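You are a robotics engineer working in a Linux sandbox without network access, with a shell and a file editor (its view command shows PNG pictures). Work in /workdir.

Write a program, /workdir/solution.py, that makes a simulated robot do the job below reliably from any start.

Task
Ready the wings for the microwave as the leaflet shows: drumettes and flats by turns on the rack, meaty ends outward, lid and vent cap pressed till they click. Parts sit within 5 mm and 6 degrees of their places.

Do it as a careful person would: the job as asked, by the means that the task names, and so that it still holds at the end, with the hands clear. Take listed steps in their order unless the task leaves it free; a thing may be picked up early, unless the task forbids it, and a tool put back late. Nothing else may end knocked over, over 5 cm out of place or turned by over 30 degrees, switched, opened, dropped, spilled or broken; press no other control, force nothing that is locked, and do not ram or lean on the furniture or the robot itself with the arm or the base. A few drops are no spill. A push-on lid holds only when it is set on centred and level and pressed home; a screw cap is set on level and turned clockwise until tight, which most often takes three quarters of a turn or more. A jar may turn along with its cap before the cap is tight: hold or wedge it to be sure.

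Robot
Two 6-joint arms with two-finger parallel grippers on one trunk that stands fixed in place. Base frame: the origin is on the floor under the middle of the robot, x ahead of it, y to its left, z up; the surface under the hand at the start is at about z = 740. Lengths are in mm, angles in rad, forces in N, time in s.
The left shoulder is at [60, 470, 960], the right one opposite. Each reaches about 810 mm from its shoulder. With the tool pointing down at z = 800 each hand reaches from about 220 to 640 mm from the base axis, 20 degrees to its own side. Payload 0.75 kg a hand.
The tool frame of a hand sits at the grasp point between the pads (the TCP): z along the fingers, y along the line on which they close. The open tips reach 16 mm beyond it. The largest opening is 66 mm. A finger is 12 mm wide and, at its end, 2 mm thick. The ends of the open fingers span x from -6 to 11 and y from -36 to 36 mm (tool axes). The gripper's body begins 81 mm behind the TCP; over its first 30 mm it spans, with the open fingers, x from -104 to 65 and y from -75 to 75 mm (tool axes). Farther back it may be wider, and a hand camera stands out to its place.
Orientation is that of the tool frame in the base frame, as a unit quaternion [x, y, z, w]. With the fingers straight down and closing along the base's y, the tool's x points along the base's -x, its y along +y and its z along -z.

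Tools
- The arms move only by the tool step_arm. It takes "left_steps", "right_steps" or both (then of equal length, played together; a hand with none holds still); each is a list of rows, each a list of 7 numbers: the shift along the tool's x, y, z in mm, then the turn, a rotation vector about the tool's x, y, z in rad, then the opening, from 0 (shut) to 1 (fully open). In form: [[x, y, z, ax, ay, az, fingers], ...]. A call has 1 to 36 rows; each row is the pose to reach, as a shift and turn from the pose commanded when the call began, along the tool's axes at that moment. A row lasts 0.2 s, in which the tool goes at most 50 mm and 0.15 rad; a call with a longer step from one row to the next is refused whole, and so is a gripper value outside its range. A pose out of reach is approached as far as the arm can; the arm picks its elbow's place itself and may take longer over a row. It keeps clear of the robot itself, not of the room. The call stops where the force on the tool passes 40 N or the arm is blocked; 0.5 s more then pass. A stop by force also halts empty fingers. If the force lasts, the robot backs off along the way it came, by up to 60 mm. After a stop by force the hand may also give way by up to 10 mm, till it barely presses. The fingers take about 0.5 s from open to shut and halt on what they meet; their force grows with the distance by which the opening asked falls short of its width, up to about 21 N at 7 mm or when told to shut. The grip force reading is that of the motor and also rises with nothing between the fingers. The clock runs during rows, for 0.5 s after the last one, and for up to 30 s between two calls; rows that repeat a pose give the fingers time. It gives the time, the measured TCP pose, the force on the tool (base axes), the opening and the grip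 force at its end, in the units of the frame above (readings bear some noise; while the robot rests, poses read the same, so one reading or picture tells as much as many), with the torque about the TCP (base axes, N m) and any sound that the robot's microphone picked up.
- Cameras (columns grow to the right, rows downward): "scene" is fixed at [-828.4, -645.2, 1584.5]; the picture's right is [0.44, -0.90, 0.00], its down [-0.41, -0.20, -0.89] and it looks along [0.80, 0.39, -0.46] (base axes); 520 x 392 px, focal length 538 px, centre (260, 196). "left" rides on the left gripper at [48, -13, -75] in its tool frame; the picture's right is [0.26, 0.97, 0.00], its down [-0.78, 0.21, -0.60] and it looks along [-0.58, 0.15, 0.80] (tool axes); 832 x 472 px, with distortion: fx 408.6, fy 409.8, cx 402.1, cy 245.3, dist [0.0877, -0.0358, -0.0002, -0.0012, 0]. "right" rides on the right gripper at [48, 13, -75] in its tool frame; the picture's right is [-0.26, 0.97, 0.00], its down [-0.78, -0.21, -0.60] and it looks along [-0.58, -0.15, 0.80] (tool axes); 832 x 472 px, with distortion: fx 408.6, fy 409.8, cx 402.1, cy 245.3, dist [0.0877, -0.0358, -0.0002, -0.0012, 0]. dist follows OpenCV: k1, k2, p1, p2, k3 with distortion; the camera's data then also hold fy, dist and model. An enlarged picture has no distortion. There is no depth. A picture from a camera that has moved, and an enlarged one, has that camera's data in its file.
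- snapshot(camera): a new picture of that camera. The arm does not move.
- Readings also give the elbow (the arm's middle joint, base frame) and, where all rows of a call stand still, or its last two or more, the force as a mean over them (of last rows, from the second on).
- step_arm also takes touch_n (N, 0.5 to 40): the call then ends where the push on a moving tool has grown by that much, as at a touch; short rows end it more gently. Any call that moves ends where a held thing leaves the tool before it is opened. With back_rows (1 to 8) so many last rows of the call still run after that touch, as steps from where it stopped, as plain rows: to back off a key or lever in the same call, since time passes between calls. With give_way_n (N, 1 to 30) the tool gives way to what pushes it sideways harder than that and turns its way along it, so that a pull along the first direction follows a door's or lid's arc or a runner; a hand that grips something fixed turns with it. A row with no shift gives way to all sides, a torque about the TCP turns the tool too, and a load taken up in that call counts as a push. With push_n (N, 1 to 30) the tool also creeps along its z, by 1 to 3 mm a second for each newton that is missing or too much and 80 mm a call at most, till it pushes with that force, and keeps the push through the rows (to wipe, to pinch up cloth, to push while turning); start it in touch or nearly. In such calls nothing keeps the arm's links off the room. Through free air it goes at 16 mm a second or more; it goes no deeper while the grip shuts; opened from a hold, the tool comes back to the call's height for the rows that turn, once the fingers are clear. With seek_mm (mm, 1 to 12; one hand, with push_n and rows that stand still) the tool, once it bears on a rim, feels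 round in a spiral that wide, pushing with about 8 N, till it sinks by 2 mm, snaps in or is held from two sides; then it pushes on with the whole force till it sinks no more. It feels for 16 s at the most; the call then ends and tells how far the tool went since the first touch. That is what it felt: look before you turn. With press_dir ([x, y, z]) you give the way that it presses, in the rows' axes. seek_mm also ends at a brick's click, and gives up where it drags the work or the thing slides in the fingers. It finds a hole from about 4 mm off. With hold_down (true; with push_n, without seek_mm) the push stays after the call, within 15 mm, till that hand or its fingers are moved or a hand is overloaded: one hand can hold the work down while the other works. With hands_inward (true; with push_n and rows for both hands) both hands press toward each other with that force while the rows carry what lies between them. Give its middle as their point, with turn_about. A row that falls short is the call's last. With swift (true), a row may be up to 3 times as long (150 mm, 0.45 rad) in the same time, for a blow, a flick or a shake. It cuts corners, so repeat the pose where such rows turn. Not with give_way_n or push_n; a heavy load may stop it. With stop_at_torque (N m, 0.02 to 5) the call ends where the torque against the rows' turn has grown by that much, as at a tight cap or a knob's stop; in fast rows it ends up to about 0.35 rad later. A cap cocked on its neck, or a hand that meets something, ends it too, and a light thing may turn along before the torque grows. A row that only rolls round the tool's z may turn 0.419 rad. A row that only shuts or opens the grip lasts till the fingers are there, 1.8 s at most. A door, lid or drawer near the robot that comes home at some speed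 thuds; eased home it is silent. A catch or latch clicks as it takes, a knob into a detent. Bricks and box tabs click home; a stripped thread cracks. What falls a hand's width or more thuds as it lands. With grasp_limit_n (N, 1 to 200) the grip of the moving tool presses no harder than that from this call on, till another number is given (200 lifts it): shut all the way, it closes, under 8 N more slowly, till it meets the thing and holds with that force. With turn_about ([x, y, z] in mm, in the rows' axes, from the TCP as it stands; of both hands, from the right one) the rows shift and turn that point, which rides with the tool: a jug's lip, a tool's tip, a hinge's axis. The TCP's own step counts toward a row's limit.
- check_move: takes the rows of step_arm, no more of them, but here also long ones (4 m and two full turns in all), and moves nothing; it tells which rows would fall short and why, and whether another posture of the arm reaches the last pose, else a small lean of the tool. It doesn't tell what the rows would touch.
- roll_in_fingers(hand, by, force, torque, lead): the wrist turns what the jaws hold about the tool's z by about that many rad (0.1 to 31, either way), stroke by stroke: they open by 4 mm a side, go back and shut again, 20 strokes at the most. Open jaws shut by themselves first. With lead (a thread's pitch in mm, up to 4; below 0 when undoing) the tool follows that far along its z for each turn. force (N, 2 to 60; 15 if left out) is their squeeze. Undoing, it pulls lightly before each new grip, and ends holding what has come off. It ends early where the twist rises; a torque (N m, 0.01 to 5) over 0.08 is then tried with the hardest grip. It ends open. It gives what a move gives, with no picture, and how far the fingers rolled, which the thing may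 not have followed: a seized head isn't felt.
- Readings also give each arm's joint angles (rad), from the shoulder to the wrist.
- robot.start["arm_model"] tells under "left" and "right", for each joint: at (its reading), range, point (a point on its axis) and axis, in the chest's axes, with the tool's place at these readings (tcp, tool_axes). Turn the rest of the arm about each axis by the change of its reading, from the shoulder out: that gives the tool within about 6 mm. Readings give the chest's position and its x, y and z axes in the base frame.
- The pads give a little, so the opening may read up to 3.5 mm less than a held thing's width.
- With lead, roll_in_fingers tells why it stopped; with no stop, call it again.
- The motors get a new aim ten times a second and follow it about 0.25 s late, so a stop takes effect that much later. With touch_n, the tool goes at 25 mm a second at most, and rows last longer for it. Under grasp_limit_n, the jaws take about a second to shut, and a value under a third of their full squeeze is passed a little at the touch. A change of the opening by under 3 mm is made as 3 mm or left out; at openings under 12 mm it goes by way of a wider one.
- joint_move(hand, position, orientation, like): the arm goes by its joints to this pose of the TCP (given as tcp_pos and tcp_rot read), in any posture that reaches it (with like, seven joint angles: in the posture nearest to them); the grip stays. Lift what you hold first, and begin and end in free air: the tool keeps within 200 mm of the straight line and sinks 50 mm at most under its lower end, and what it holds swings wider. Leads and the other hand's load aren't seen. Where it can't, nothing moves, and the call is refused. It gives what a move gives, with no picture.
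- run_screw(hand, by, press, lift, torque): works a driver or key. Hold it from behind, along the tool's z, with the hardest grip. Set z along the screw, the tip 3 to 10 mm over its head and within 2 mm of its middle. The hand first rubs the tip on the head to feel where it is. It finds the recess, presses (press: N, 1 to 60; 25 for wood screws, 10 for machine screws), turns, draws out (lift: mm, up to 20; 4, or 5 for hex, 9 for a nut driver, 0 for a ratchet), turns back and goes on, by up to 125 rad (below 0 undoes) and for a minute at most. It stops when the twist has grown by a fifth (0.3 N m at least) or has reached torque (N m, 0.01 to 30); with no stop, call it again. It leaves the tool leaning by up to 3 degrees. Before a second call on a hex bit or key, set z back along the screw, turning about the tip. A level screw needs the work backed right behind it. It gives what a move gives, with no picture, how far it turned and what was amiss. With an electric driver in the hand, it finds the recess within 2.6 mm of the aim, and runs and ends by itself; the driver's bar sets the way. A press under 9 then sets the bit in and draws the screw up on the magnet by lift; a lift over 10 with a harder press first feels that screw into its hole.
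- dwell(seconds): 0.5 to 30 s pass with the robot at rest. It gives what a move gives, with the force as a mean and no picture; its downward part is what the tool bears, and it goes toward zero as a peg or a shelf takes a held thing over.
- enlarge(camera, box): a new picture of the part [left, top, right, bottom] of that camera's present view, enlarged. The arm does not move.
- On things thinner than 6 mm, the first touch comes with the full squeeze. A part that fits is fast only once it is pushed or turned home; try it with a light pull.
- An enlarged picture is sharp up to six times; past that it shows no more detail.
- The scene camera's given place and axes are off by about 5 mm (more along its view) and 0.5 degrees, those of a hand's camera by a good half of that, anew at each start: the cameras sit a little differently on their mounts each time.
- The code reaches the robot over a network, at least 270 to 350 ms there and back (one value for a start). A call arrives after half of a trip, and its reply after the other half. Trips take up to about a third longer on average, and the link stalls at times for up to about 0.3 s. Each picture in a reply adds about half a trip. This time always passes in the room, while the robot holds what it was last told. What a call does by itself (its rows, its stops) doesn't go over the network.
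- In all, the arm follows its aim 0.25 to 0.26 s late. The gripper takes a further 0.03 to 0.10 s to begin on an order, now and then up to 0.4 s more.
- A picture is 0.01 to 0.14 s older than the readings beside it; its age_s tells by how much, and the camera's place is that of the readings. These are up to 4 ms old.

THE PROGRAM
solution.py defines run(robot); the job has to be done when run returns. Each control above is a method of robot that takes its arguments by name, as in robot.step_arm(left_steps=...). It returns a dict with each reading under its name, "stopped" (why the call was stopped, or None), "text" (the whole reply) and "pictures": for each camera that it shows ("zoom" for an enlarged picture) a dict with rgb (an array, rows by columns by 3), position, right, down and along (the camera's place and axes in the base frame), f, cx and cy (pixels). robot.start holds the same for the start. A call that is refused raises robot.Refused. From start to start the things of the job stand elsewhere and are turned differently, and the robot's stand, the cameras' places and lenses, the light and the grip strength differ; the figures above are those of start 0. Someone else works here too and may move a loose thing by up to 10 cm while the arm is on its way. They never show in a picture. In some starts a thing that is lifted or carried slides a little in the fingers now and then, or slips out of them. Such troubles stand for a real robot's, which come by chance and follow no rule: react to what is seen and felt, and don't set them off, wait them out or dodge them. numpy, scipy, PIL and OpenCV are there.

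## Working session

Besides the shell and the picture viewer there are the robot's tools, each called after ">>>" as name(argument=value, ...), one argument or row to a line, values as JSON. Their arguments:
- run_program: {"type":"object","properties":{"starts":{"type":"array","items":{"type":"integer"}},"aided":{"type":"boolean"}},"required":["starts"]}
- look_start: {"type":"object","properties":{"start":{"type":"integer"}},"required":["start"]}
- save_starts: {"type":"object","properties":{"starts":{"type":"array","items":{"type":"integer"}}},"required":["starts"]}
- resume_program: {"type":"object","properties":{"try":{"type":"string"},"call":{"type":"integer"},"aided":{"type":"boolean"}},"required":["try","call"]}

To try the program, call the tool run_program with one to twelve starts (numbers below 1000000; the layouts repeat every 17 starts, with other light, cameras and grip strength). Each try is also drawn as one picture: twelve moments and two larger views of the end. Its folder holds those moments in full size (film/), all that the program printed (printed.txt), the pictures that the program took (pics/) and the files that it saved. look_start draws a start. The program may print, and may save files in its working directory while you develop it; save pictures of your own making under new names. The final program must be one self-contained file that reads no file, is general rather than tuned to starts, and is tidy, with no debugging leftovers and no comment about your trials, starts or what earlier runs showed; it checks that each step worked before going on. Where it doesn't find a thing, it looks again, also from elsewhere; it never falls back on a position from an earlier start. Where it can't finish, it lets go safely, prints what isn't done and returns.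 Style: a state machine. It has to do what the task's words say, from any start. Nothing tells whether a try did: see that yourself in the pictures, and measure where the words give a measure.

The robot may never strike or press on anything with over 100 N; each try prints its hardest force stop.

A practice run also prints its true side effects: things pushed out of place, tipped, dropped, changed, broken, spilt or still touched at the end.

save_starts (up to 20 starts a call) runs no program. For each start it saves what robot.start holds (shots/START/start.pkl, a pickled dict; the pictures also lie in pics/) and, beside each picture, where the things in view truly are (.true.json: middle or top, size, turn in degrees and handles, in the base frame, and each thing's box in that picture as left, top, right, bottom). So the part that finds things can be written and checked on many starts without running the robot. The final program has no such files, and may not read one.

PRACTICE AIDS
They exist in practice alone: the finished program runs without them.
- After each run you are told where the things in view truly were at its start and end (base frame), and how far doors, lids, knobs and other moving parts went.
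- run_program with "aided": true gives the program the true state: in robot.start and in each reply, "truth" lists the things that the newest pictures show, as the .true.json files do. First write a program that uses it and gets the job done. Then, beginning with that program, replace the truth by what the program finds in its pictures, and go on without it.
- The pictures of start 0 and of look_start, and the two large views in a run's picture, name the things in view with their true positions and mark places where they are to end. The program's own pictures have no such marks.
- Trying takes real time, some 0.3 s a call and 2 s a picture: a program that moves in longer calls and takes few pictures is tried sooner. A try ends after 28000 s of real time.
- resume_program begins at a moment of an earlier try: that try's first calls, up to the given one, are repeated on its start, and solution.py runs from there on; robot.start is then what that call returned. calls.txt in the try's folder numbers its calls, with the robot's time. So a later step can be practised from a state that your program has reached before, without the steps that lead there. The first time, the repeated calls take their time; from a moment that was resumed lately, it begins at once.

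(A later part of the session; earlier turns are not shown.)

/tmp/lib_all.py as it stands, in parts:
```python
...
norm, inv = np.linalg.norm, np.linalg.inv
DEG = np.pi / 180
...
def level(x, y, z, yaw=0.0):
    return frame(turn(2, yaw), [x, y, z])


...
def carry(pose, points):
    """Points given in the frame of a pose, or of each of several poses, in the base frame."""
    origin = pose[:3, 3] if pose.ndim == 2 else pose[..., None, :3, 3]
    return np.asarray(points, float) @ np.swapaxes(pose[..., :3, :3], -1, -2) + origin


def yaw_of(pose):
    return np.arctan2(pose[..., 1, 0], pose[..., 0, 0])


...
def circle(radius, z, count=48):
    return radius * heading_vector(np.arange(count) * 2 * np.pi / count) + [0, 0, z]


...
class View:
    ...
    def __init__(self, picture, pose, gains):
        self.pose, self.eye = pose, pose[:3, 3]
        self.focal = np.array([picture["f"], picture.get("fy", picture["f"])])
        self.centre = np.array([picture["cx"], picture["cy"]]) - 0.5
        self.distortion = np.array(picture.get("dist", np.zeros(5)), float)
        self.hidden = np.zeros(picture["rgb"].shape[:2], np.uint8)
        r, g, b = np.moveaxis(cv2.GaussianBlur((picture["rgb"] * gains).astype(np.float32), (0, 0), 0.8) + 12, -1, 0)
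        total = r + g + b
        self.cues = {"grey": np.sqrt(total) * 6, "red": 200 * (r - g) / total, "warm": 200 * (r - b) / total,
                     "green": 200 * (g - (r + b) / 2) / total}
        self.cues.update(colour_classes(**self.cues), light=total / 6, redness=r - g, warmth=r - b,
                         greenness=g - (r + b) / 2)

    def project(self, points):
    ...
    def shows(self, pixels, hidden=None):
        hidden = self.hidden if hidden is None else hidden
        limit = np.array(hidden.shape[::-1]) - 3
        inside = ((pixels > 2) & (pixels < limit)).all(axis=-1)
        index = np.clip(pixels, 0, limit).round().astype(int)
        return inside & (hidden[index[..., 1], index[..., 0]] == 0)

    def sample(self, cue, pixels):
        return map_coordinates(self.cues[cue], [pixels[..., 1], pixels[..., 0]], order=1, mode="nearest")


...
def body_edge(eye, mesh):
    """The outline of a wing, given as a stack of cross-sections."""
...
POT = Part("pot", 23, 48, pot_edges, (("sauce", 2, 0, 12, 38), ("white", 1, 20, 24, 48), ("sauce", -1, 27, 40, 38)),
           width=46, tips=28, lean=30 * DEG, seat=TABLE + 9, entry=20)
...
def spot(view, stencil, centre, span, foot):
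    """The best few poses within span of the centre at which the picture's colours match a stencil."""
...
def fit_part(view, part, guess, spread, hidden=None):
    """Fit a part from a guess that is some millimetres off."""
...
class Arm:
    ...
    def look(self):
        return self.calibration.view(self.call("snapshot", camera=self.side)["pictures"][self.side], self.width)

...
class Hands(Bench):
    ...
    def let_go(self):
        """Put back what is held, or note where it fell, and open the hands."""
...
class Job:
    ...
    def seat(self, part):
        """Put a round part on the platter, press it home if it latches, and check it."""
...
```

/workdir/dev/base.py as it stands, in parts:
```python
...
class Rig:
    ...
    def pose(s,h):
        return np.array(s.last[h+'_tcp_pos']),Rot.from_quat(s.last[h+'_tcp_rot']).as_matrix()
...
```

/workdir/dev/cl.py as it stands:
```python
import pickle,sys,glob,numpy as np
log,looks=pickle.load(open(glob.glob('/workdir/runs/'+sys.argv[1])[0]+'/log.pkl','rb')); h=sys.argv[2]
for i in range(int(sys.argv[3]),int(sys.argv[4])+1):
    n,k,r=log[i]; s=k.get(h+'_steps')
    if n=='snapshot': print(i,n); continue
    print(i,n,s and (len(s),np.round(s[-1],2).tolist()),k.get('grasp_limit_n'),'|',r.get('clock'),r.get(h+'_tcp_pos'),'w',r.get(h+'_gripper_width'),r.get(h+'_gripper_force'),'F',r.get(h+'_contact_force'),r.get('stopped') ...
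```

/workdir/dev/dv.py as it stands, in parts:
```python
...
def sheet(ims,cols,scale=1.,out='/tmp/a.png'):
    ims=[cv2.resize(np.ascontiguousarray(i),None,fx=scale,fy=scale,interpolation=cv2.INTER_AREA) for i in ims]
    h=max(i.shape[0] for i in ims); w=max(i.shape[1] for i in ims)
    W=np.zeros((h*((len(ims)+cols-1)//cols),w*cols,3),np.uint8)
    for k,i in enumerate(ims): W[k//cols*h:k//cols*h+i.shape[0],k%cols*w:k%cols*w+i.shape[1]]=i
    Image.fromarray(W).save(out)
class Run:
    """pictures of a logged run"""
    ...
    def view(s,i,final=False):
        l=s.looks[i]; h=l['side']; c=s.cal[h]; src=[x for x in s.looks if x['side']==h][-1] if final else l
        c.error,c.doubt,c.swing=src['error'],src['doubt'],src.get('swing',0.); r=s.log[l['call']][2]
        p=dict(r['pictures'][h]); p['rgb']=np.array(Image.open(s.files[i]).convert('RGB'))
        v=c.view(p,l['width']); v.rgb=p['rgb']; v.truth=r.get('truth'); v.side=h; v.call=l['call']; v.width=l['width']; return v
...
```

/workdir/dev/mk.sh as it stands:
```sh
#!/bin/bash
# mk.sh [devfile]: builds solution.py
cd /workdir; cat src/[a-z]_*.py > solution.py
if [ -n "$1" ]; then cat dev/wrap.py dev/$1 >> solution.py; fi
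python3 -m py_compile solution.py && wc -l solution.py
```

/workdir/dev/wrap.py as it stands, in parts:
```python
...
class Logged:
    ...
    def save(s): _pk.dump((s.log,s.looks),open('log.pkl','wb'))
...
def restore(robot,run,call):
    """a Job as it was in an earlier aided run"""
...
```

```bash
cd /workdir; python3 dev/chk.py 034 2>&1 | cut -c1-220; for s in 43 44; do echo == $s; grep -B9 -A6 -m1 "held thing left" runs/034_start$s/trace.txt | cut -c1-180; done
```

```text
034_start37 rack 2.2/z757 pot 0.0/z773 lid 0.0/z802 cover 2.0/z809 cap 0.0/z854 | bhbhbhbh 01234567 off 0.9 1.2 0.9 1.1 1.5 1.1 1.5 0.6 yaw 1 2 1 1 0 0 0 0 z 765,767
034_start40 rack 2.2/z757 pot 1.0/z773 lid 0.0/z802 cover 2.2/z809 cap 0.0/z854 | bhbhbhbh 01234567 off 3.0 2.3 3.3 1.8 1.3 1.5 1.7 1.3 yaw 2 2 4 1 0 1 0 1 z 765,767
034_start42 rack 454.4/z752 pot 528.5/z764 lid 208.8/z751 cover 304.4/z787 cap 259.7/z748 | bbbbhhhh 00000007 off 225.3 234.2 236.1 257.4 132.3 145.3 147.8 174.6 yaw 10 -172 -177 9 7 2 -179 45 z 760,762
034_start43 rack 1.0/z757 pot 178.4/z763 lid 198.6/z751 cover 404.8/z787 cap 219.7/z748 | bbbbhhhh 44444444 off 172.0 234.4 298.6 362.4 182.0 242.7 305.0 368.0 yaw -101 86 -96 85 -103 83 78 76 z 760,762
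034_start44 rack 1.4/z757 pot 1.0/z773 lid 0.0/z802 cover 0.0/z809 cap 0.0/z854 | bhbhbhbh 01234567 off 1.0 2.2 2.0 1.8 1.4 1.4 1.4 2.2 yaw 1 2 2 1 1 1 2 2 z 765,767
034_start45 rack 4.2/z757 pot 0.0/z773 lid 0.0/z802 cover 2.2/z809 cap 0.0/z854 | bhbhbhbh 01234567 off 1.2 1.8 1.8 1.2 2.0 0.4 2.7 1.8 yaw 1 1 -1 1 1 0 0 0 z 765,767
== 43
225 L50  lowered True [-0.2  -1.04  0.06  0.78  0.48 13.32] q [-1.    1.06  1.    0.14  0.95 -0.9 ] F [-6.3, 10.4, 1.5]
234 L51   sight right dish [382.5   9.7 740. ] err [0.5 3.7 0. ] yaw -2.4 tilt 0.0/0 0.99/85
234 L51   sight right rack [382.7   9.3 745. ] err [0.7 4.3 0. ] yaw 0.3 tilt 0.0/0 0.90/526
234 L51 STATE sauce pot in the hub cpu 18
238 L52   sight right pot [ 305.6 -170.5  740. ] err [2.6 2.5 0. ] yaw -15.0 tilt 0.0/0 0.94/135
242 L53   sight right pot [ 305.6 -170.7  740. ] err [2.6 2.3 0. ] yaw -15.0 tilt 0.0/0 0.87/125
242 L53 approach right pot tool [ 307. -169.  784.] lean 3 q [ 0.88  0.63  1.79 -0.01  0.7  -0.  ]
246 L53  reached [ 0.48 -0.46  0.24  0.27 -0.25  0.  ]
249 L54   held pot [ 4.6  0.2 44.3] [ 306.  -170.7  740.1] err [2.  3.3 0.1] yaw -14.8 tilt 0.1/0 0.73/68 0.72/67 w 44.5
251 L54   !! stopped in row 3 (right hand): the held thing left the tool; the commanded pose is now the measured one
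251 L54 SETBACK the right arm stopped: stopped in row 3 (right hand): the held thing left the tool; the commanded pose is now the measured one
255 L54 STATE sauce pot in the hub cpu 19
260 L55   sight right pot None 0.02/3
264 L56   sight right pot None 0.06/8
267 L57   sight right pot None 0.00/0
270 L58   sight right pot None 0.10/14
== 44
169 L42  lowered True [ 0.59 -0.64  1.    0.61  0.38 -0.49] q [-1.04  0.88  1.44  0.64  0.55 -1.3 ] F [-3.3, 6.6, 2.9]
178 L43   sight right dish [372.5  46.2 740. ] err [-2.5 -1.8  0. ] yaw -1.3 tilt 0.0/0 0.97/84
178 L43   sight right rack [373.8  46.  745. ] err [-2.2 -1.   0. ] yaw -0.3 tilt 0.0/0 0.87/513
178 L43 STATE sauce pot in the hub cpu 17
182 L44   sight right pot [ 309.9 -104.8  740. ] err [-4.1 -1.8  0. ] yaw 14.9 tilt 0.0/0 0.96/138
186 L45   sight right pot [ 310.1 -104.8  740. ] err [-3.9 -1.8  0. ] yaw 14.9 tilt 0.0/0 0.88/127
186 L45 approach right pot tool [ 311. -104.  785.] lean 10 q [ 0.97  0.7   1.66  0.01  0.59 -0.05]
190 L45  reached [-0.47  0.24 -0.73  0.65 -0.65 -0.01]
193 L46   held pot [ 8.8 -0.1 43.5] [ 309.9 -104.5  740. ] err [-3.1 -1.5 -0. ] yaw 13.4 tilt 0.0/0 0.75/70 0.81/75 w 44.2
195 L46   !! stopped in row 3 (right hand): the held thing left the tool; the commanded pose is now the measured one
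195 L46 SETBACK the right arm stopped: stopped in row 3 (right hand): the held thing left the tool; the commanded pose is now the measured one
199 L46 STATE sauce pot in the hub cpu 18
204 L47   sight right pot [ 305.8 -110.8  740.1] err [-3.2 -1.8  0.1] yaw 21.0 tilt 0.2/0 0.97/140
208 L48   sight right pot [ 306.  -110.6  739.9] err [-3.  -1.6 -0.1] yaw 21.0 tilt 0.1/0 0.83/119
208 L48 approach right pot tool [ 306. -110.  785.] lean 10 q [ 0.97  0.68  1.69  0.    0.57 -0.04]
211 L48  reached [ 0.08 -0.17  0.2   0.09 -0.18  0.08]
```

```bash
cd /workdir; awk '$1>=70 && $1<=200' runs/034_start42/trace.txt | cut -c1-150 | head -50
```

```text
71 L20   sight left dish [ 590.2 -119.4  740. ] err [-1.8 -5.4  0. ] yaw -16.0 tilt 0.0/0 0.14/15 0.93/97
76 L21   sight right dish [ 587.1 -102.1  740. ] err [-4.9 11.9  0. ] yaw -16.0 tilt 0.0/0 0.13/13 0.78/77
76 L21 aligned [np.float64(0.54), np.float64(-1.33)]
79 L22   sight right pot [ 387.3 -171.7  740. ] err [3.3 0.3 0. ] yaw -9.0 tilt 0.0/0 0.99/143
79 L22   sight right cap None 0.00/0 0.14/4
79 L22   sight right lid [ 435.7 -374.8  740. ] err [2.7 0.2 0. ] yaw 3.8 tilt 0.0/0 0.80/48
79 L22   sight right cover [ 656.8 -467.5  740. ] err [ 1.8 -0.5  0. ] yaw -11.1 tilt 0.0/0 0.85/55
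82 L23   sight right cap None 0.14/17 0.00/0 0.13/4
85 L24   sight right cap [ 410.3 -552.6  740. ] err [0.3 0.4 0. ] yaw -1.2 tilt 0.0/0 0.84/98
85 L24 STATE dish in reach cpu 12
88 L25   sight right dish [ 595.6 -114.5  740. ] err [ 3.6 -0.5  0. ] yaw -17.4 tilt 0.0/0 0.85/84
101 L29   sight right dish [ 571.8 -145.   740. ] err [6.8 5.  0. ] yaw -15.0 tilt 0.0/0 0.01/1 0.94/60
106 L30   sight right dish None 0.00/0
110 L31   sight right dish None 0.00/0
110 L31 SETBACK the dish is no longer where it was
110 L31 STATE dish in reach cpu 13
113 L32   sight right dish [ 540.8 -185.8  740. ] err [2.8 0.2 0. ] yaw -16.0 tilt 0.0/0 0.01/1 1.00/86
125 L36   sight right dish [ 540.8 -186.1  740. ] err [ 2.8 -0.1  0. ] yaw -16.0 tilt 0.0/0 0.96/90
130 L37   sight left dish [ 541.9 -185.3  740. ] err [3.9 0.7 0. ] yaw -16.0 tilt 0.0/0 0.79/85
135 L38   sight right dish [ 541.3 -185.9  740. ] err [3.3 0.1 0. ] yaw -16.0 tilt 0.0/0 0.98/90
135 L38 aligned [np.float64(0.48), np.float64(-1.32)]
135 L38 STATE rack in the dish cpu 14
140 L39   sight left rack [738.6 223.1 740. ] err [ 4.6 -0.9  0. ] yaw -0.3 tilt 0.0/0 0.77/463
145 L40   sight right dish [ 540.7 -186.   740. ] err [2.7 0.  0. ] yaw -16.0 tilt 0.0/0 0.98/90
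157 L44   sight right dish [ 541.1 -185.8  740. ] err [3.1 0.2 0. ] yaw -16.0 tilt 0.0/0 0.97/89
162 L45   sight left dish [ 541.3 -186.   740. ] err [3.3 0.  0. ] yaw -16.0 tilt 0.0/0 0.81/88
167 L46   sight right dish [ 541.1 -185.9  740. ] err [3.1 0.1 0. ] yaw -16.0 tilt 0.0/0 0.95/88
167 L46 aligned [np.float64(0.48), np.float64(-1.33)]
167 L46 SETBACK the rack or its place is out of reach
167 L46 STATE rack in the dish cpu 16
172 L47   sight left rack [738.5 223.  740. ] err [ 4.5 -1.   0. ] yaw -0.3 tilt 0.0/0 0.73/439
177 L48   sight right dish [ 541.2 -185.9  740. ] err [3.2 0.1 0. ] yaw -16.0 tilt 0.0/0 0.97/94
189 L52   sight right dish [ 540.9 -185.9  740. ] err [2.9 0.1 0. ] yaw -16.0 tilt 0.0/0 0.98/90
194 L53   sight left dish [ 541.1 -185.8  740. ] err [3.1 0.2 0. ] yaw -16.0 tilt 0.0/0 0.81/88
199 L54   sight right dish [ 541.3 -186.2  740. ] err [ 3.3 -0.2  0. ] yaw -16.0 tilt 0.0/0 0.99/93
199 L54 aligned [np.float64(0.48), np.float64(-1.29)]
199 L54 SETBACK the rack or its place is out of reach
199 L54 STATE rack in the dish cpu 18
```

```bash
cd /workdir; python3 dev/cl.py 034_start43 right 243 255; python3 dev/cl.py 034_start44 right 191 199; python3 - <<'E'
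import pickle,numpy as np
for run,a,b in (('034_start43',245,262),('034_start44',190,205)):
  log,looks=pickle.load(open('/workdir/runs/'+run+'/log.pkl','rb'))
  for i in range(a,b):
    n,k,r=log[i]
    for t in r.get('truth') or []:
        if t['name']=='sauce pot': print(i,n,t['centre'],t['foot_top_z'],t['tilt'],t['yaw'])
    if 'left the tool' in (r.get('stopped') or ''): print(np.round(k['right_steps'],2)[:8,:3].tolist()); print([x for x in r['text'].split('\n') if not x.startswith(('left','right','chest','clock'))])
E
```

```text
243 step_arm (3, [0.0, -0.0, 0.0, 0.0, -0.0, 0.0, 1.0]) 200 | 565.0 [296.6, -185.8, 837.5] w 65.8 0.0 F [1.3, -0.3, 2.0] None
244 step_arm (5, [-18.65, -4.01, 27.25, -0.0, -0.01, 0.01, 1.0]) None | 566.9 [306.6, -175.1, 807.4] w 65.8 0.1 F [-5.1, -4.4, 2.3] None
245 step_arm (13, [6.29, 0.05, 27.76, -0.0, 0.0, -0.0, 1.0]) None | 570.3 [307.8, -175.5, 782.9] w 65.8 0.1 F [-1.1, 1.0, 2.6] None
246 step_arm (7, [0.14, 4.15, 0.36, -0.0, 0.0, -0.0, 1.0]) None | 572.6 [307.6, -175.7, 782.6] w 65.8 0.2 F [0.7, -0.2, 2.2] None
247 step_arm (3, [0.0, 0.0, -0.0, -0.0, 0.0, -0.0, 0.0]) 200.0 | 574.7 [307.7, -175.4, 782.5] w 44.5 32.8 F [2.1, 1.8, 5.0] None
248 step_arm (3, [0.0, 0.0, -0.0, -0.0, 0.0, -0.0, 0.0]) 200.0 | 576.2 [307.7, -175.4, 782.5] w 44.5 33.0 F [2.3, 0.8, 6.0] None
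249 snapshot
250 step_arm (13, [-8.28, -4.17, -34.56, -0.0, 0.0, -0.0, 0.0]) None | 580.5 [306.6, -176.5, 805.3] w 44.5 33.2 F [-0.4, 1.5, -5.4] None
251 step_arm (3, [0.64, -0.41, -34.54, 0.0, 0.01, 0.0, 0.0]) None | 582.8 [306.5, -175.9, 842.6] w 0.0 23.2 F [-2.1, -1.5, -1.1] stopped in row 3 (right hand): the held thing left the tool; the commanded pose is now the measured one
252 step_arm (3, [0.0, 0.0, 0.0, -0.0, -0.0, 0.0, 0.0]) 200.0 | 584.2 [306.5, -175.8, 842.7] w 0.0 23.3 F [-0.8, -2.3, 0.1] None
253 step_arm (3, [0.0, 0.0, 0.0, -0.0, -0.0, 0.0, 0.89]) 200 | 586.1 [307.4, -175.2, 842.8] w 59.1 0.1 F [1.3, 1.9, 0.8] None
254 step_arm (12, [-7.73, -2.3, -48.73, -0.0, -0.0, 0.0, 0.89]) None | 589.4 [308.9, -173.8, 884.1] w 59.1 0.1 F [-0.5, -0.1, -5.6] None
255 step_arm (3, [0.0, 0.0, 0.0, -0.0, -0.0, 0.0, 1.0]) 200 | 591.7 [309.1, -173.1, 884.6] w 66.1 0.1 F [0.3, 0.6, -0.6] None
191 step_arm (3, [-0.0, -0.0, 0.0, 0.0, 0.0, 0.0, 0.0]) 200.0 | 422.1 [310.4, -99.6, 785.1] w 44.2 32.8 F [0.1, -1.3, 3.4] None
192 step_arm (3, [-0.0, -0.0, 0.0, 0.0, 0.0, 0.0, 0.0]) 200.0 | 423.6 [310.4, -99.6, 785.1] w 44.2 33.1 F [-0.4, -0.3, 4.0] None
193 snapshot
194 step_arm (13, [-12.76, -3.81, -33.53, 0.0, 0.0, 0.0, 0.0]) None | 427.8 [308.4, -102.5, 806.1] w 43.9 31.4 F [-0.4, -0.9, -6.2] None
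195 step_arm (3, [-4.01, -1.01, -34.39, 0.0, 0.01, 0.01, 0.0]) None | 430.0 [308.7, -104.4, 844.1] w 0.0 23.6 F [1.8, 2.1, 0.1] stopped in row 3 (right hand): the held thing left the tool; the commanded pose is now the measured one
196 step_arm (3, [-0.0, 0.0, 0.0, 0.0, 0.0, -0.0, 0.0]) 200.0 | 431.4 [308.6, -104.5, 844.1] w 0.0 23.5 F [1.5, 2.4, 0.2] None
197 step_arm (3, [-0.0, 0.0, 0.0, 0.0, 0.0, -0.0, 0.89]) 200 | 433.3 [308.2, -104.6, 844.0] w 59.2 0.1 F [1.3, 2.8, 0.3] None
198 step_arm (12, [-14.52, 1.53, -49.15, 0.0, 0.0, -0.0, 0.89]) None | 436.6 [309.2, -102.3, 884.8] w 59.2 0.1 F [0.0, -0.4, -5.0] None
199 step_arm (3, [-0.0, 0.0, 0.0, 0.0, 0.0, -0.0, 1.0]) 200 | 438.0 [309.0, -102.1, 885.3] w 66.0 0.0 F [0.3, -1.7, -4.4] None
245 step_arm [303.0, -173.0, 764.0] [740.0, 788.0] 0 60.0
246 step_arm [303.0, -173.0, 764.0] [740.0, 788.0] 0 60.0
247 step_arm [304.0, -174.0, 764.0] [740.0, 788.0] 0 60.0
248 step_arm [304.0, -174.0, 764.0] [740.0, 788.0] 0 60.0
249 snapshot [304.0, -174.0, 764.0] [740.0, 788.0] 0 60.0
250 step_arm [303.0, -175.0, 787.0] [762.0, 811.0] 2 60.0
251 step_arm [262.0, -127.0, 763.0] [733.0, 793.0] 90 40.0
[[1.34, -0.42, -7.14], [0.88, -0.42, -24.95], [0.64, -0.41, -34.54]]
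['head pan, tilt: [-0.002, 0.925]', 'stopped in row 3 (right hand): the held thing left the tool; the commanded pose is now the measured one']
252 step_arm [262.0, -127.0, 763.0] [733.0, 793.0] 90 40.0
253 step_arm [262.0, -127.0, 763.0] [733.0, 793.0] 90 40.0
254 step_arm [262.0, -127.0, 763.0] [733.0, 793.0] 90 40.0
255 step_arm [262.0, -127.0, 763.0] [733.0, 793.0] 90 40.0
256 step_arm [262.0, -127.0, 763.0] [733.0, 793.0] 90 40.0
257 joint_move [262.0, -127.0, 763.0] [733.0, 793.0] 90 40.0
258 step_arm [262.0, -127.0, 763.0] [733.0, 793.0] 90 40.0
259 step_arm [262.0, -127.0, 763.0] [733.0, 793.0] 90 40.0
260 snapshot [262.0, -127.0, 763.0] [733.0, 793.0] 90 40.0
261 joint_move [262.0, -127.0, 763.0] [733.0, 793.0] 90 40.0
190 step_arm [314.0, -103.0, 764.0] [740.0, 788.0] 0 -15.0
191 step_arm [313.0, -103.0, 764.0] [740.0, 788.0] 0 -15.0
192 step_arm [313.0, -103.0, 764.0] [740.0, 788.0] 0 -15.0
193 snapshot [313.0, -103.0, 764.0] [740.0, 788.0] 0 -15.0
194 step_arm [311.0, -106.0, 782.0] [756.0, 808.0] 4 -18.0
195 step_arm [309.0, -109.0, 764.0] [740.0, 788.0] 0 -21.0
[[1.37, -0.7, -6.53], [-2.14, -0.9, -24.64], [-4.01, -1.01, -34.39]]
['stopped in row 3 (right hand): the held thing left the tool; the commanded pose is now the measured one']
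196 step_arm [309.0, -109.0, 764.0] [740.0, 788.0] 0 -21.0
197 step_arm [309.0, -109.0, 764.0] [740.0, 788.0] 0 -21.0
198 step_arm [309.0, -109.0, 764.0] [740.0, 788.0] 0 -21.0
199 step_arm [309.0, -109.0, 764.0] [740.0, 788.0] 0 -21.0
200 step_arm [309.0, -109.0, 764.0] [740.0, 788.0] 0 -21.0
201 joint_move [309.0, -109.0, 764.0] [740.0, 788.0] 0 -21.0
202 step_arm [309.0, -109.0, 764.0] [740.0, 788.0] 0 -21.0
203 step_arm [309.0, -109.0, 764.0] [740.0, 788.0] 0 -21.0
204 snapshot [309.0, -109.0, 764.0] [740.0, 788.0] 0 -21.0
```

View /workdir/runs/034_start42/film.png

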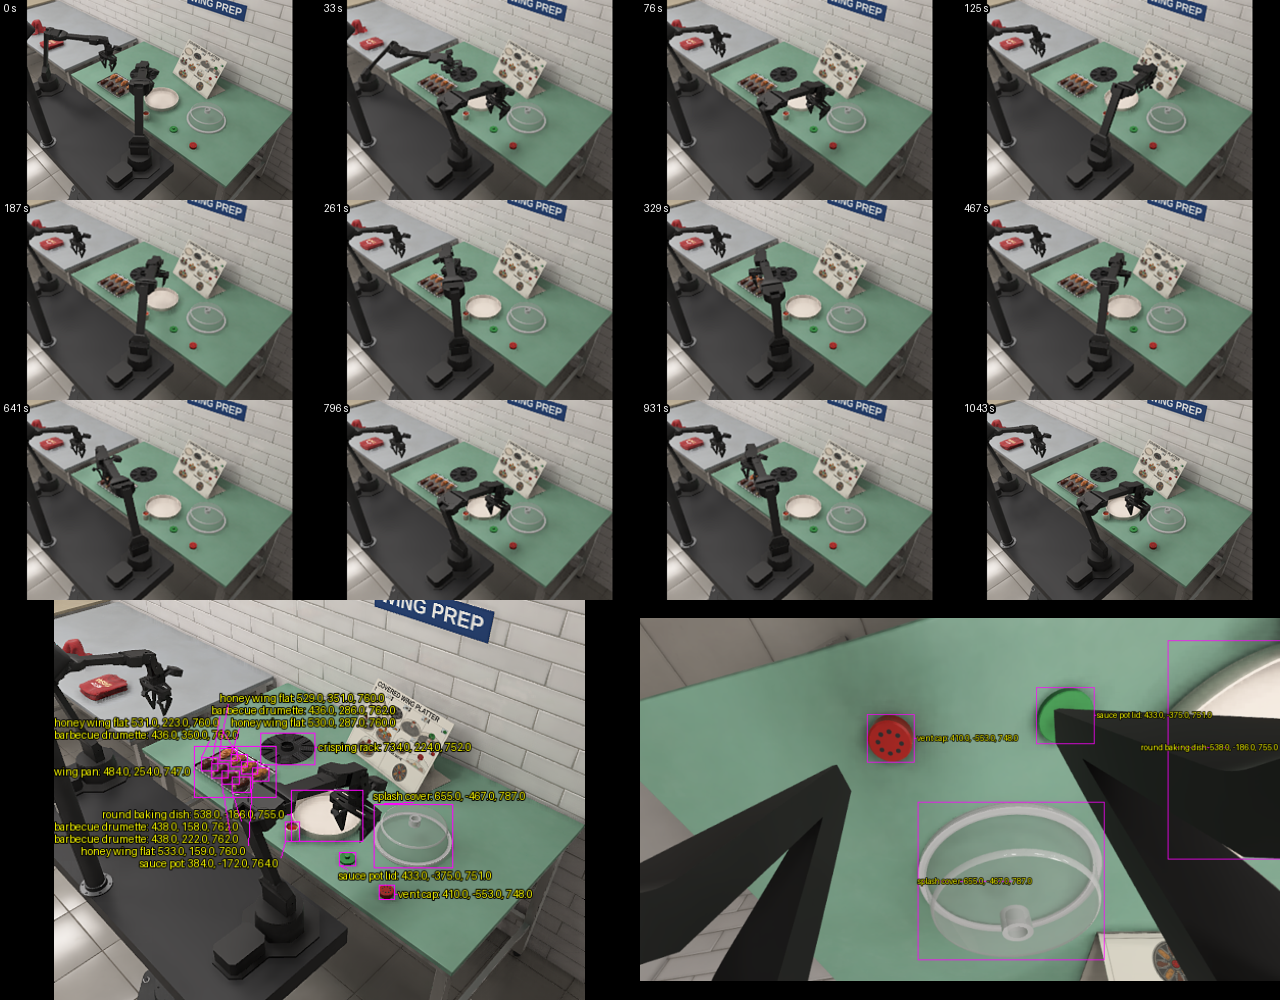

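```bash
cd /workdir; cat dev/slips.py; for p in 02 03; do python3 dev/slips.py $p; done 2>&1 | cut -c1-190 | tail -40; cat > /tmp/v.py <<'E'
exec(open('/workdir/dev/dv.py').read())
R=Run('034_start43'); ims=[]
for i in range(55,75):
    v=R.view(i); c=v.project(np.array([264,-124,763.]))
    if v.shows(c) and len(ims)<8:
        x,y=int(np.clip(c[0]-90,0,652)),int(np.clip(c[1]-70,0,332)); ims.append(cv2.resize(v.rgb[y:y+140,x:x+180],None,fx=1.7,fy=1.7)); print(i,v.eye.round())
sheet(ims,4)
E
python3 /tmp/v.py
```

```text
import pickle,glob,numpy as np,sys
for d in sorted(sum((glob.glob('/workdir/runs/%s*'%a) for a in sys.argv[1:]),[])):
    try: log,looks=pickle.load(open(d+'/log.pkl','rb'))
    except Exception: continue
    for i,(n,k,r) in enumerate(log):
        if 'left the tool' in (r.get('stopped') or ''):
            h='left' if 'left hand' in r['stopped'] else 'right'; p=np.array(r[h+'_tcp_pos'])
            for n2,k2,r2 in log[i:]:
                T=r2.get('truth')
                if T and n2=='snapshot':
                    ws=[t for t in T if 'wing flat' in t['name'] or 'drumette' in t['name']]; dish=[t for t in T if 'dish' in t['name']]
                    if ws and dish:
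                        t=min(ws,key=lambda t:np.linalg.norm(t['centre'][:2]-p[:2])); v=np.array(t['centre'][:2])-dish[0]['centre'][:2]
                        print(d[-11:],i,h,'tcp',p.round(),'r_tcp %.0f'%np.linalg.norm(p[:2]-dish[0]['centre'][:2]),t['name'],t['centre'],'r %.0f'%np.linalg.norm(v),'yaw-in %.0f'%((t['yaw']-np.degrees(np.arctan2(v[1],v[0])))%360-180),'tilt',t['tilt']); break
/021_start8 694 left tcp [528. 222. 797.] r_tcp 282 honey wing flat [522.0, 221.0, 760.0] r 280 yaw-in 106 tilt 0
022_start20 320 left tcp [320. 322. 857.] r_tcp 315 barbecue drumette [326.0, 330.0, 762.0] r 322 yaw-in -85 tilt 0
024_start27 388 left tcp [316. 397. 856.] r_tcp 393 barbecue drumette [291.0, 406.0, 762.0] r 406 yaw-in 79 tilt 0
025_start22 405 right tcp [406. -83. 855.] r_tcp 56 barbecue drumette [405.0, -93.0, 764.0] r 63 yaw-in -5 tilt 97
031_start30 571 left tcp [324.  92. 797.] r_tcp 160 barbecue drumette [340.0, 111.0, 753.0] r 168 yaw-in 97 tilt 98
031_start30 717 left tcp [467. 287. 855.] r_tcp 330 honey wing flat [469.0, 297.0, 760.0] r 340 yaw-in 94 tilt 0
031_start39 691 right tcp [517. -84. 797.] r_tcp 81 barbecue drumette [502.0, -84.0, 767.0] r 73 yaw-in 52 tilt 107
031_start39 823 right tcp [553. -36. 784.] r_tcp 89 honey wing flat [519.0, 243.0, 760.0] r 269 yaw-in -82 tilt 0
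032_start22 1023 right tcp [402.  23. 806.] r_tcp 77 honey wing flat [399.0, 22.0, 765.0] r 79 yaw-in 1 tilt 0
032_start39 1038 right tcp [ 478. -215.  790.] r_tcp 172 barbecue drumette [482.0, -198.0, 762.0] r 156 yaw-in -17 tilt 111
032_start39 1152 right tcp [ 478. -209.  878.] r_tcp 166 barbecue drumette [474.0, -204.0, 753.0] r 160 yaw-in 179 tilt 98
032_start39 1434 right tcp [401. -72. 856.] r_tcp 58 barbecue drumette [380.0, -40.0, 767.0] r 73 yaw-in 3 tilt 0
033_start35 421 right tcp [281. -65. 799.] r_tcp 84 barbecue drumette [293.0, -64.0, 767.0] r 72 yaw-in 4 tilt 0
034_start43 251 right tcp [ 306. -176.  843.] r_tcp 197 barbecue drumette [324.0, 241.0, 762.0] r 242 yaw-in -101 tilt 0
034_start44 195 right tcp [ 309. -104.  844.] r_tcp 166 barbecue drumette [296.0, 227.0, 762.0] r 196 yaw-in -115 tilt 0
034_start45 492 right tcp [353.  18. 852.] r_tcp 87 barbecue drumette [358.0, 13.0, 767.0] r 80 yaw-in -3 tilt 0
55 [ 257. -196.  982.]
56 [ 294. -224.  981.]
58 [ 226. -253. 1175.]
67 [ 254.  102. 1165.]
69 [ 258. -195.  981.]
70 [ 256. -149.  981.]
72 [ 226. -252. 1177.]
```

View /tmp/a.png

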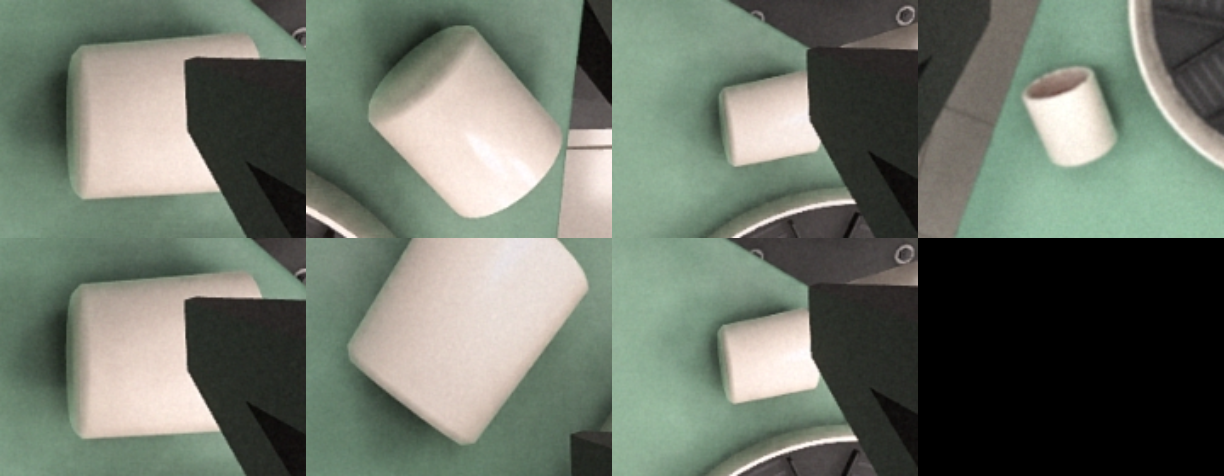

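```bash
cd /workdir; cat > dev/y1.py <<'E'

def run(robot):
    r,J,H=restore(robot,'034_start43',234)
    POT.squeeze=7
    try: J.seat(POT)
    except Setback as e: print('setback',e); H.let_go()
    H.right.look(); print(r.truth['sauce pot']); r.save()
E
dev/mk.sh y1.py
```

```text
1942 solution.py
```

>>> resume_program(
  try="034_start43",
  call=234,
  aided=true,
)

```text
start 43: the program ran to its end; ended at 596 s after 25 calls; force stops 0; side effects: none; picture: runs/035_start43/film.png
truly, at the start (base frame, mm): round baking dish middle [440.0, 10.0, 755.0], turned -86.0 degrees; crisping rack middle [667.0, 307.0, 752.0], turned -76.0 degrees; barbecue drumette middle [309.0, 432.0, 762.0], turned 9.0 degrees; honey wing flat middle [407.0, 376.0, 760.0], turned 2.0 degrees; barbecue drumette middle [324.0, 241.0, 762.0], turned -177.0 degrees; honey wing flat middle [412.0, 312.0, 760.0], turned 7.0 degrees; barbecue drumette middle [313.0, 368.0, 762.0], turned -172.0 degrees; honey wing flat middle [402.0, 440.0, 760.0], turned 0.0 degrees; barbecue drumette middle [320.0, 304.0, 762.0], turned 10.0 degrees; honey wing flat middle [418.0, 248.0, 760.0], turned -179.0 degrees; sauce pot middle [303.0, -173.0, 764.0], turned 60.0 degrees; splash cover middle [555.0, -360.0, 787.0], turned 91.0 degrees; sauce pot lid middle [374.0, -291.0, 751.0], turned 169.0 degrees; vent cap middle [350.0, -439.0, 748.0], turned -100.0 degrees; wing pan middle [363.0, 340.0, 747.0], turned -85.0 degrees
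truly, at the end (base frame, mm): round baking dish middle [382.0, 6.0, 755.0], turned -87.0 degrees; crisping rack middle [382.0, 5.0, 757.0], turned -76.0 degrees; barbecue drumette middle [309.0, 432.0, 762.0], turned 9.0 degrees; honey wing flat middle [407.0, 376.0, 760.0], turned 2.0 degrees; barbecue drumette middle [324.0, 241.0, 762.0], turned -177.0 degrees; honey wing flat middle [412.0, 312.0, 760.0], turned 7.0 degrees; barbecue drumette middle [313.0, 368.0, 762.0], turned -172.0 degrees; honey wing flat middle [402.0, 440.0, 760.0], turned 0.0 degrees; barbecue drumette middle [320.0, 304.0, 762.0], turned 10.0 degrees; honey wing flat middle [418.0, 248.0, 760.0], turned -179.0 degrees; sauce pot middle [353.0, -216.0, 763.0], turned 54.0 degrees; splash cover middle [555.0, -360.0, 787.0], turned 91.0 degrees; sauce pot lid middle [374.0, -291.0, 751.0], turned 169.0 degrees; vent cap middle [350.0, -439.0, 748.0], turned -100.0 degrees; wing pan middle [363.0, 340.0, 747.0], turned -85.0 degrees
setback the right arm stopped: stopped in row 1 (right hand): the held thing left the tool; the commanded pose is now the measured one
{'name': 'sauce pot', 'centre': [353.0, -216.0, 763.0], 'size': [46.0, 46.0, 48.0], 'yaw': 54.0, 'tilt': 90, 'foot_top_z': [733.0, 793.0]}
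```

```bash
cd /workdir; cat > /tmp/v.py <<'E'
exec(open('/workdir/dev/dv.py').read())
M=np.array([np.roll(circle(23,x,24),1,axis=1)+[0,0,23] for x in (-24,24)])
TIPPED=replace(POT,edges=lambda eye:[body_edge(eye,M)._replace(cues={"greenness":0.5,"light":-0.5})],stencil=(("white",1,0,18,35),("white",-1,40,50,23)),roughness=.5)
R=Run('034_start43'); ims=[]
for i in range(55,110):
    v=R.view(i); c=v.project(np.array([264,-124,763.]))
    if not v.shows(c): continue
    G=list(spot(v,TIPPED.stencil,np.array([306,-170,740.]),150,740))
    for g in G:
        F=[fit_part(v,TIPPED,g@level(0,0,0,k*np.pi/6),[6,6,1.5,.02,.02,.3],v.hidden) for k in range(6)]
        f=max(F,key=lambda f:f.share); ends=[]
        for e in (-1,1):
            pts=carry(f.pose,np.roll(circle(12,24*e,12),1,axis=1)+[0,0,23]); face=e*f.pose[:3,0]@(v.eye-pts[0])/norm(v.eye-pts[0]); px=v.project(pts)
            if face>.1 and v.shows(px).all(): ends.append((e,round(face,2),round(float(v.sample('red',px).mean()),1)))
        print(i,g[:2,3],f.pose[:3,3].round(),round(yaw_of(f.pose)/DEG),np.round([x.share for x in F],2),f.count,ends)
    if i>75: break
E
python3 /tmp/v.py
```

```text
55 [ 271. -130.] [ 264. -124.  740.] 130 [0.12 0.46 0.41 0.13 0.8  0.83] 48 [(-1, np.float64(0.12), -7.6)]
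55 [196.  -87.5] [201. -85. 740.] 127 [0.08 0.02 0.03 0.33 0.34 0.36] 15 []
55 [ 373.5 -220. ] [ 372. -228.  740.] 81 [0.   0.   0.04 0.06 0.04 0.06] 3 []
56 [ 268.5 -122.5] [ 264. -123.  739.] 131 [0.16 0.18 0.22 0.21 0.86 0.86] 71 [(-1, np.float64(0.29), -6.9)]
56 [211. -55.] [203. -51. 740.] 91 [0.07 0.05 0.06 0.31 0.14 0.08] 20 [(-1, np.float64(0.53), 2.4)]
56 [216. -85.] [217. -89. 740.] 93 [0.14 0.12 0.11 0.16 0.11 0.08] 10 []
58 [ 263.5 -132.5] [ 263. -124.  739.] 131 [0.15 0.45 0.29 0.18 0.89 0.86] 49 [(-1, np.float64(0.12), -6.0)]
58 [ 221.  -227.5] [ 227. -228.  740.] 46 [0.05 0.21 0.25 0.05 0.11 0.13] 21 []
67 [ 268.5 -125. ] [ 262. -122.  738.] 131 [0.11 0.33 0.36 0.27 0.86 0.92] 74 [(1, np.float64(0.32), 9.9)]
67 [431.  -87.5] [426. -81. 740.] 29 [0.11 0.19 0.14 0.07 0.07 0.12] 14 []
67 [401.  -97.5] [400. -90. 740.] 1 [0.18 0.11 0.15 0.18 0.12 0.07] 14 [(-1, np.float64(0.26), 2.6)]
69 [ 271. -130.] [ 264. -124.  740.] 130 [0.12 0.37 0.37 0.03 0.86 0.88] 51 [(-1, np.float64(0.13), -7.4)]
69 [196.  -87.5] [202. -87. 740.] 128 [0.   0.   0.05 0.33 0.29 0.34] 14 []
69 [ 373.5 -217.5] [ 371. -222.  740.] 45 [0.   0.   0.04 0.   0.02 0.  ] 2 [(-1, np.float64(0.15), -16.2)]
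70 [ 266. -130.] [ 264. -124.  739.] 130 [0.05 0.32 0.35 0.01 0.87 0.77] 55 []
70 [ 211. -285.] [ 202. -283.  740.] 91 [0.14 0.04 0.47 0.06 0.02 0.05] 20 []
70 [ 311. -255.] [ 311. -255.  740.] 0 [0. 0. 0. 0. 0. 0.] 0 [(-1, np.float64(0.13), -16.1)]
72 [ 263.5 -132.5] [ 263. -124.  740.] 130 [0.14 0.54 0.54 0.13 0.95 0.89] 54 [(-1, np.float64(0.12), -4.8)]
72 [ 221. -225.] [ 225. -230.  740.] 46 [0.04 0.26 0.25 0.05 0.04 0.07] 22 []
81 [ 268.5 -125. ] [ 262. -122.  739.] 130 [0.16 0.19 0.35 0.28 0.91 0.84] 73 [(1, np.float64(0.33), 9.9)]
81 [418.5 -92.5] [414. -86. 739.] 27 [0.21 0.25 0.12 0.15 0.11 0.1 ] 18 []
81 [ 388.5 -100. ] [386. -90. 740.] -2 [0.27 0.11 0.11 0.14 0.11 0.18] 21 [(-1, np.float64(0.25), 2.6)]
```

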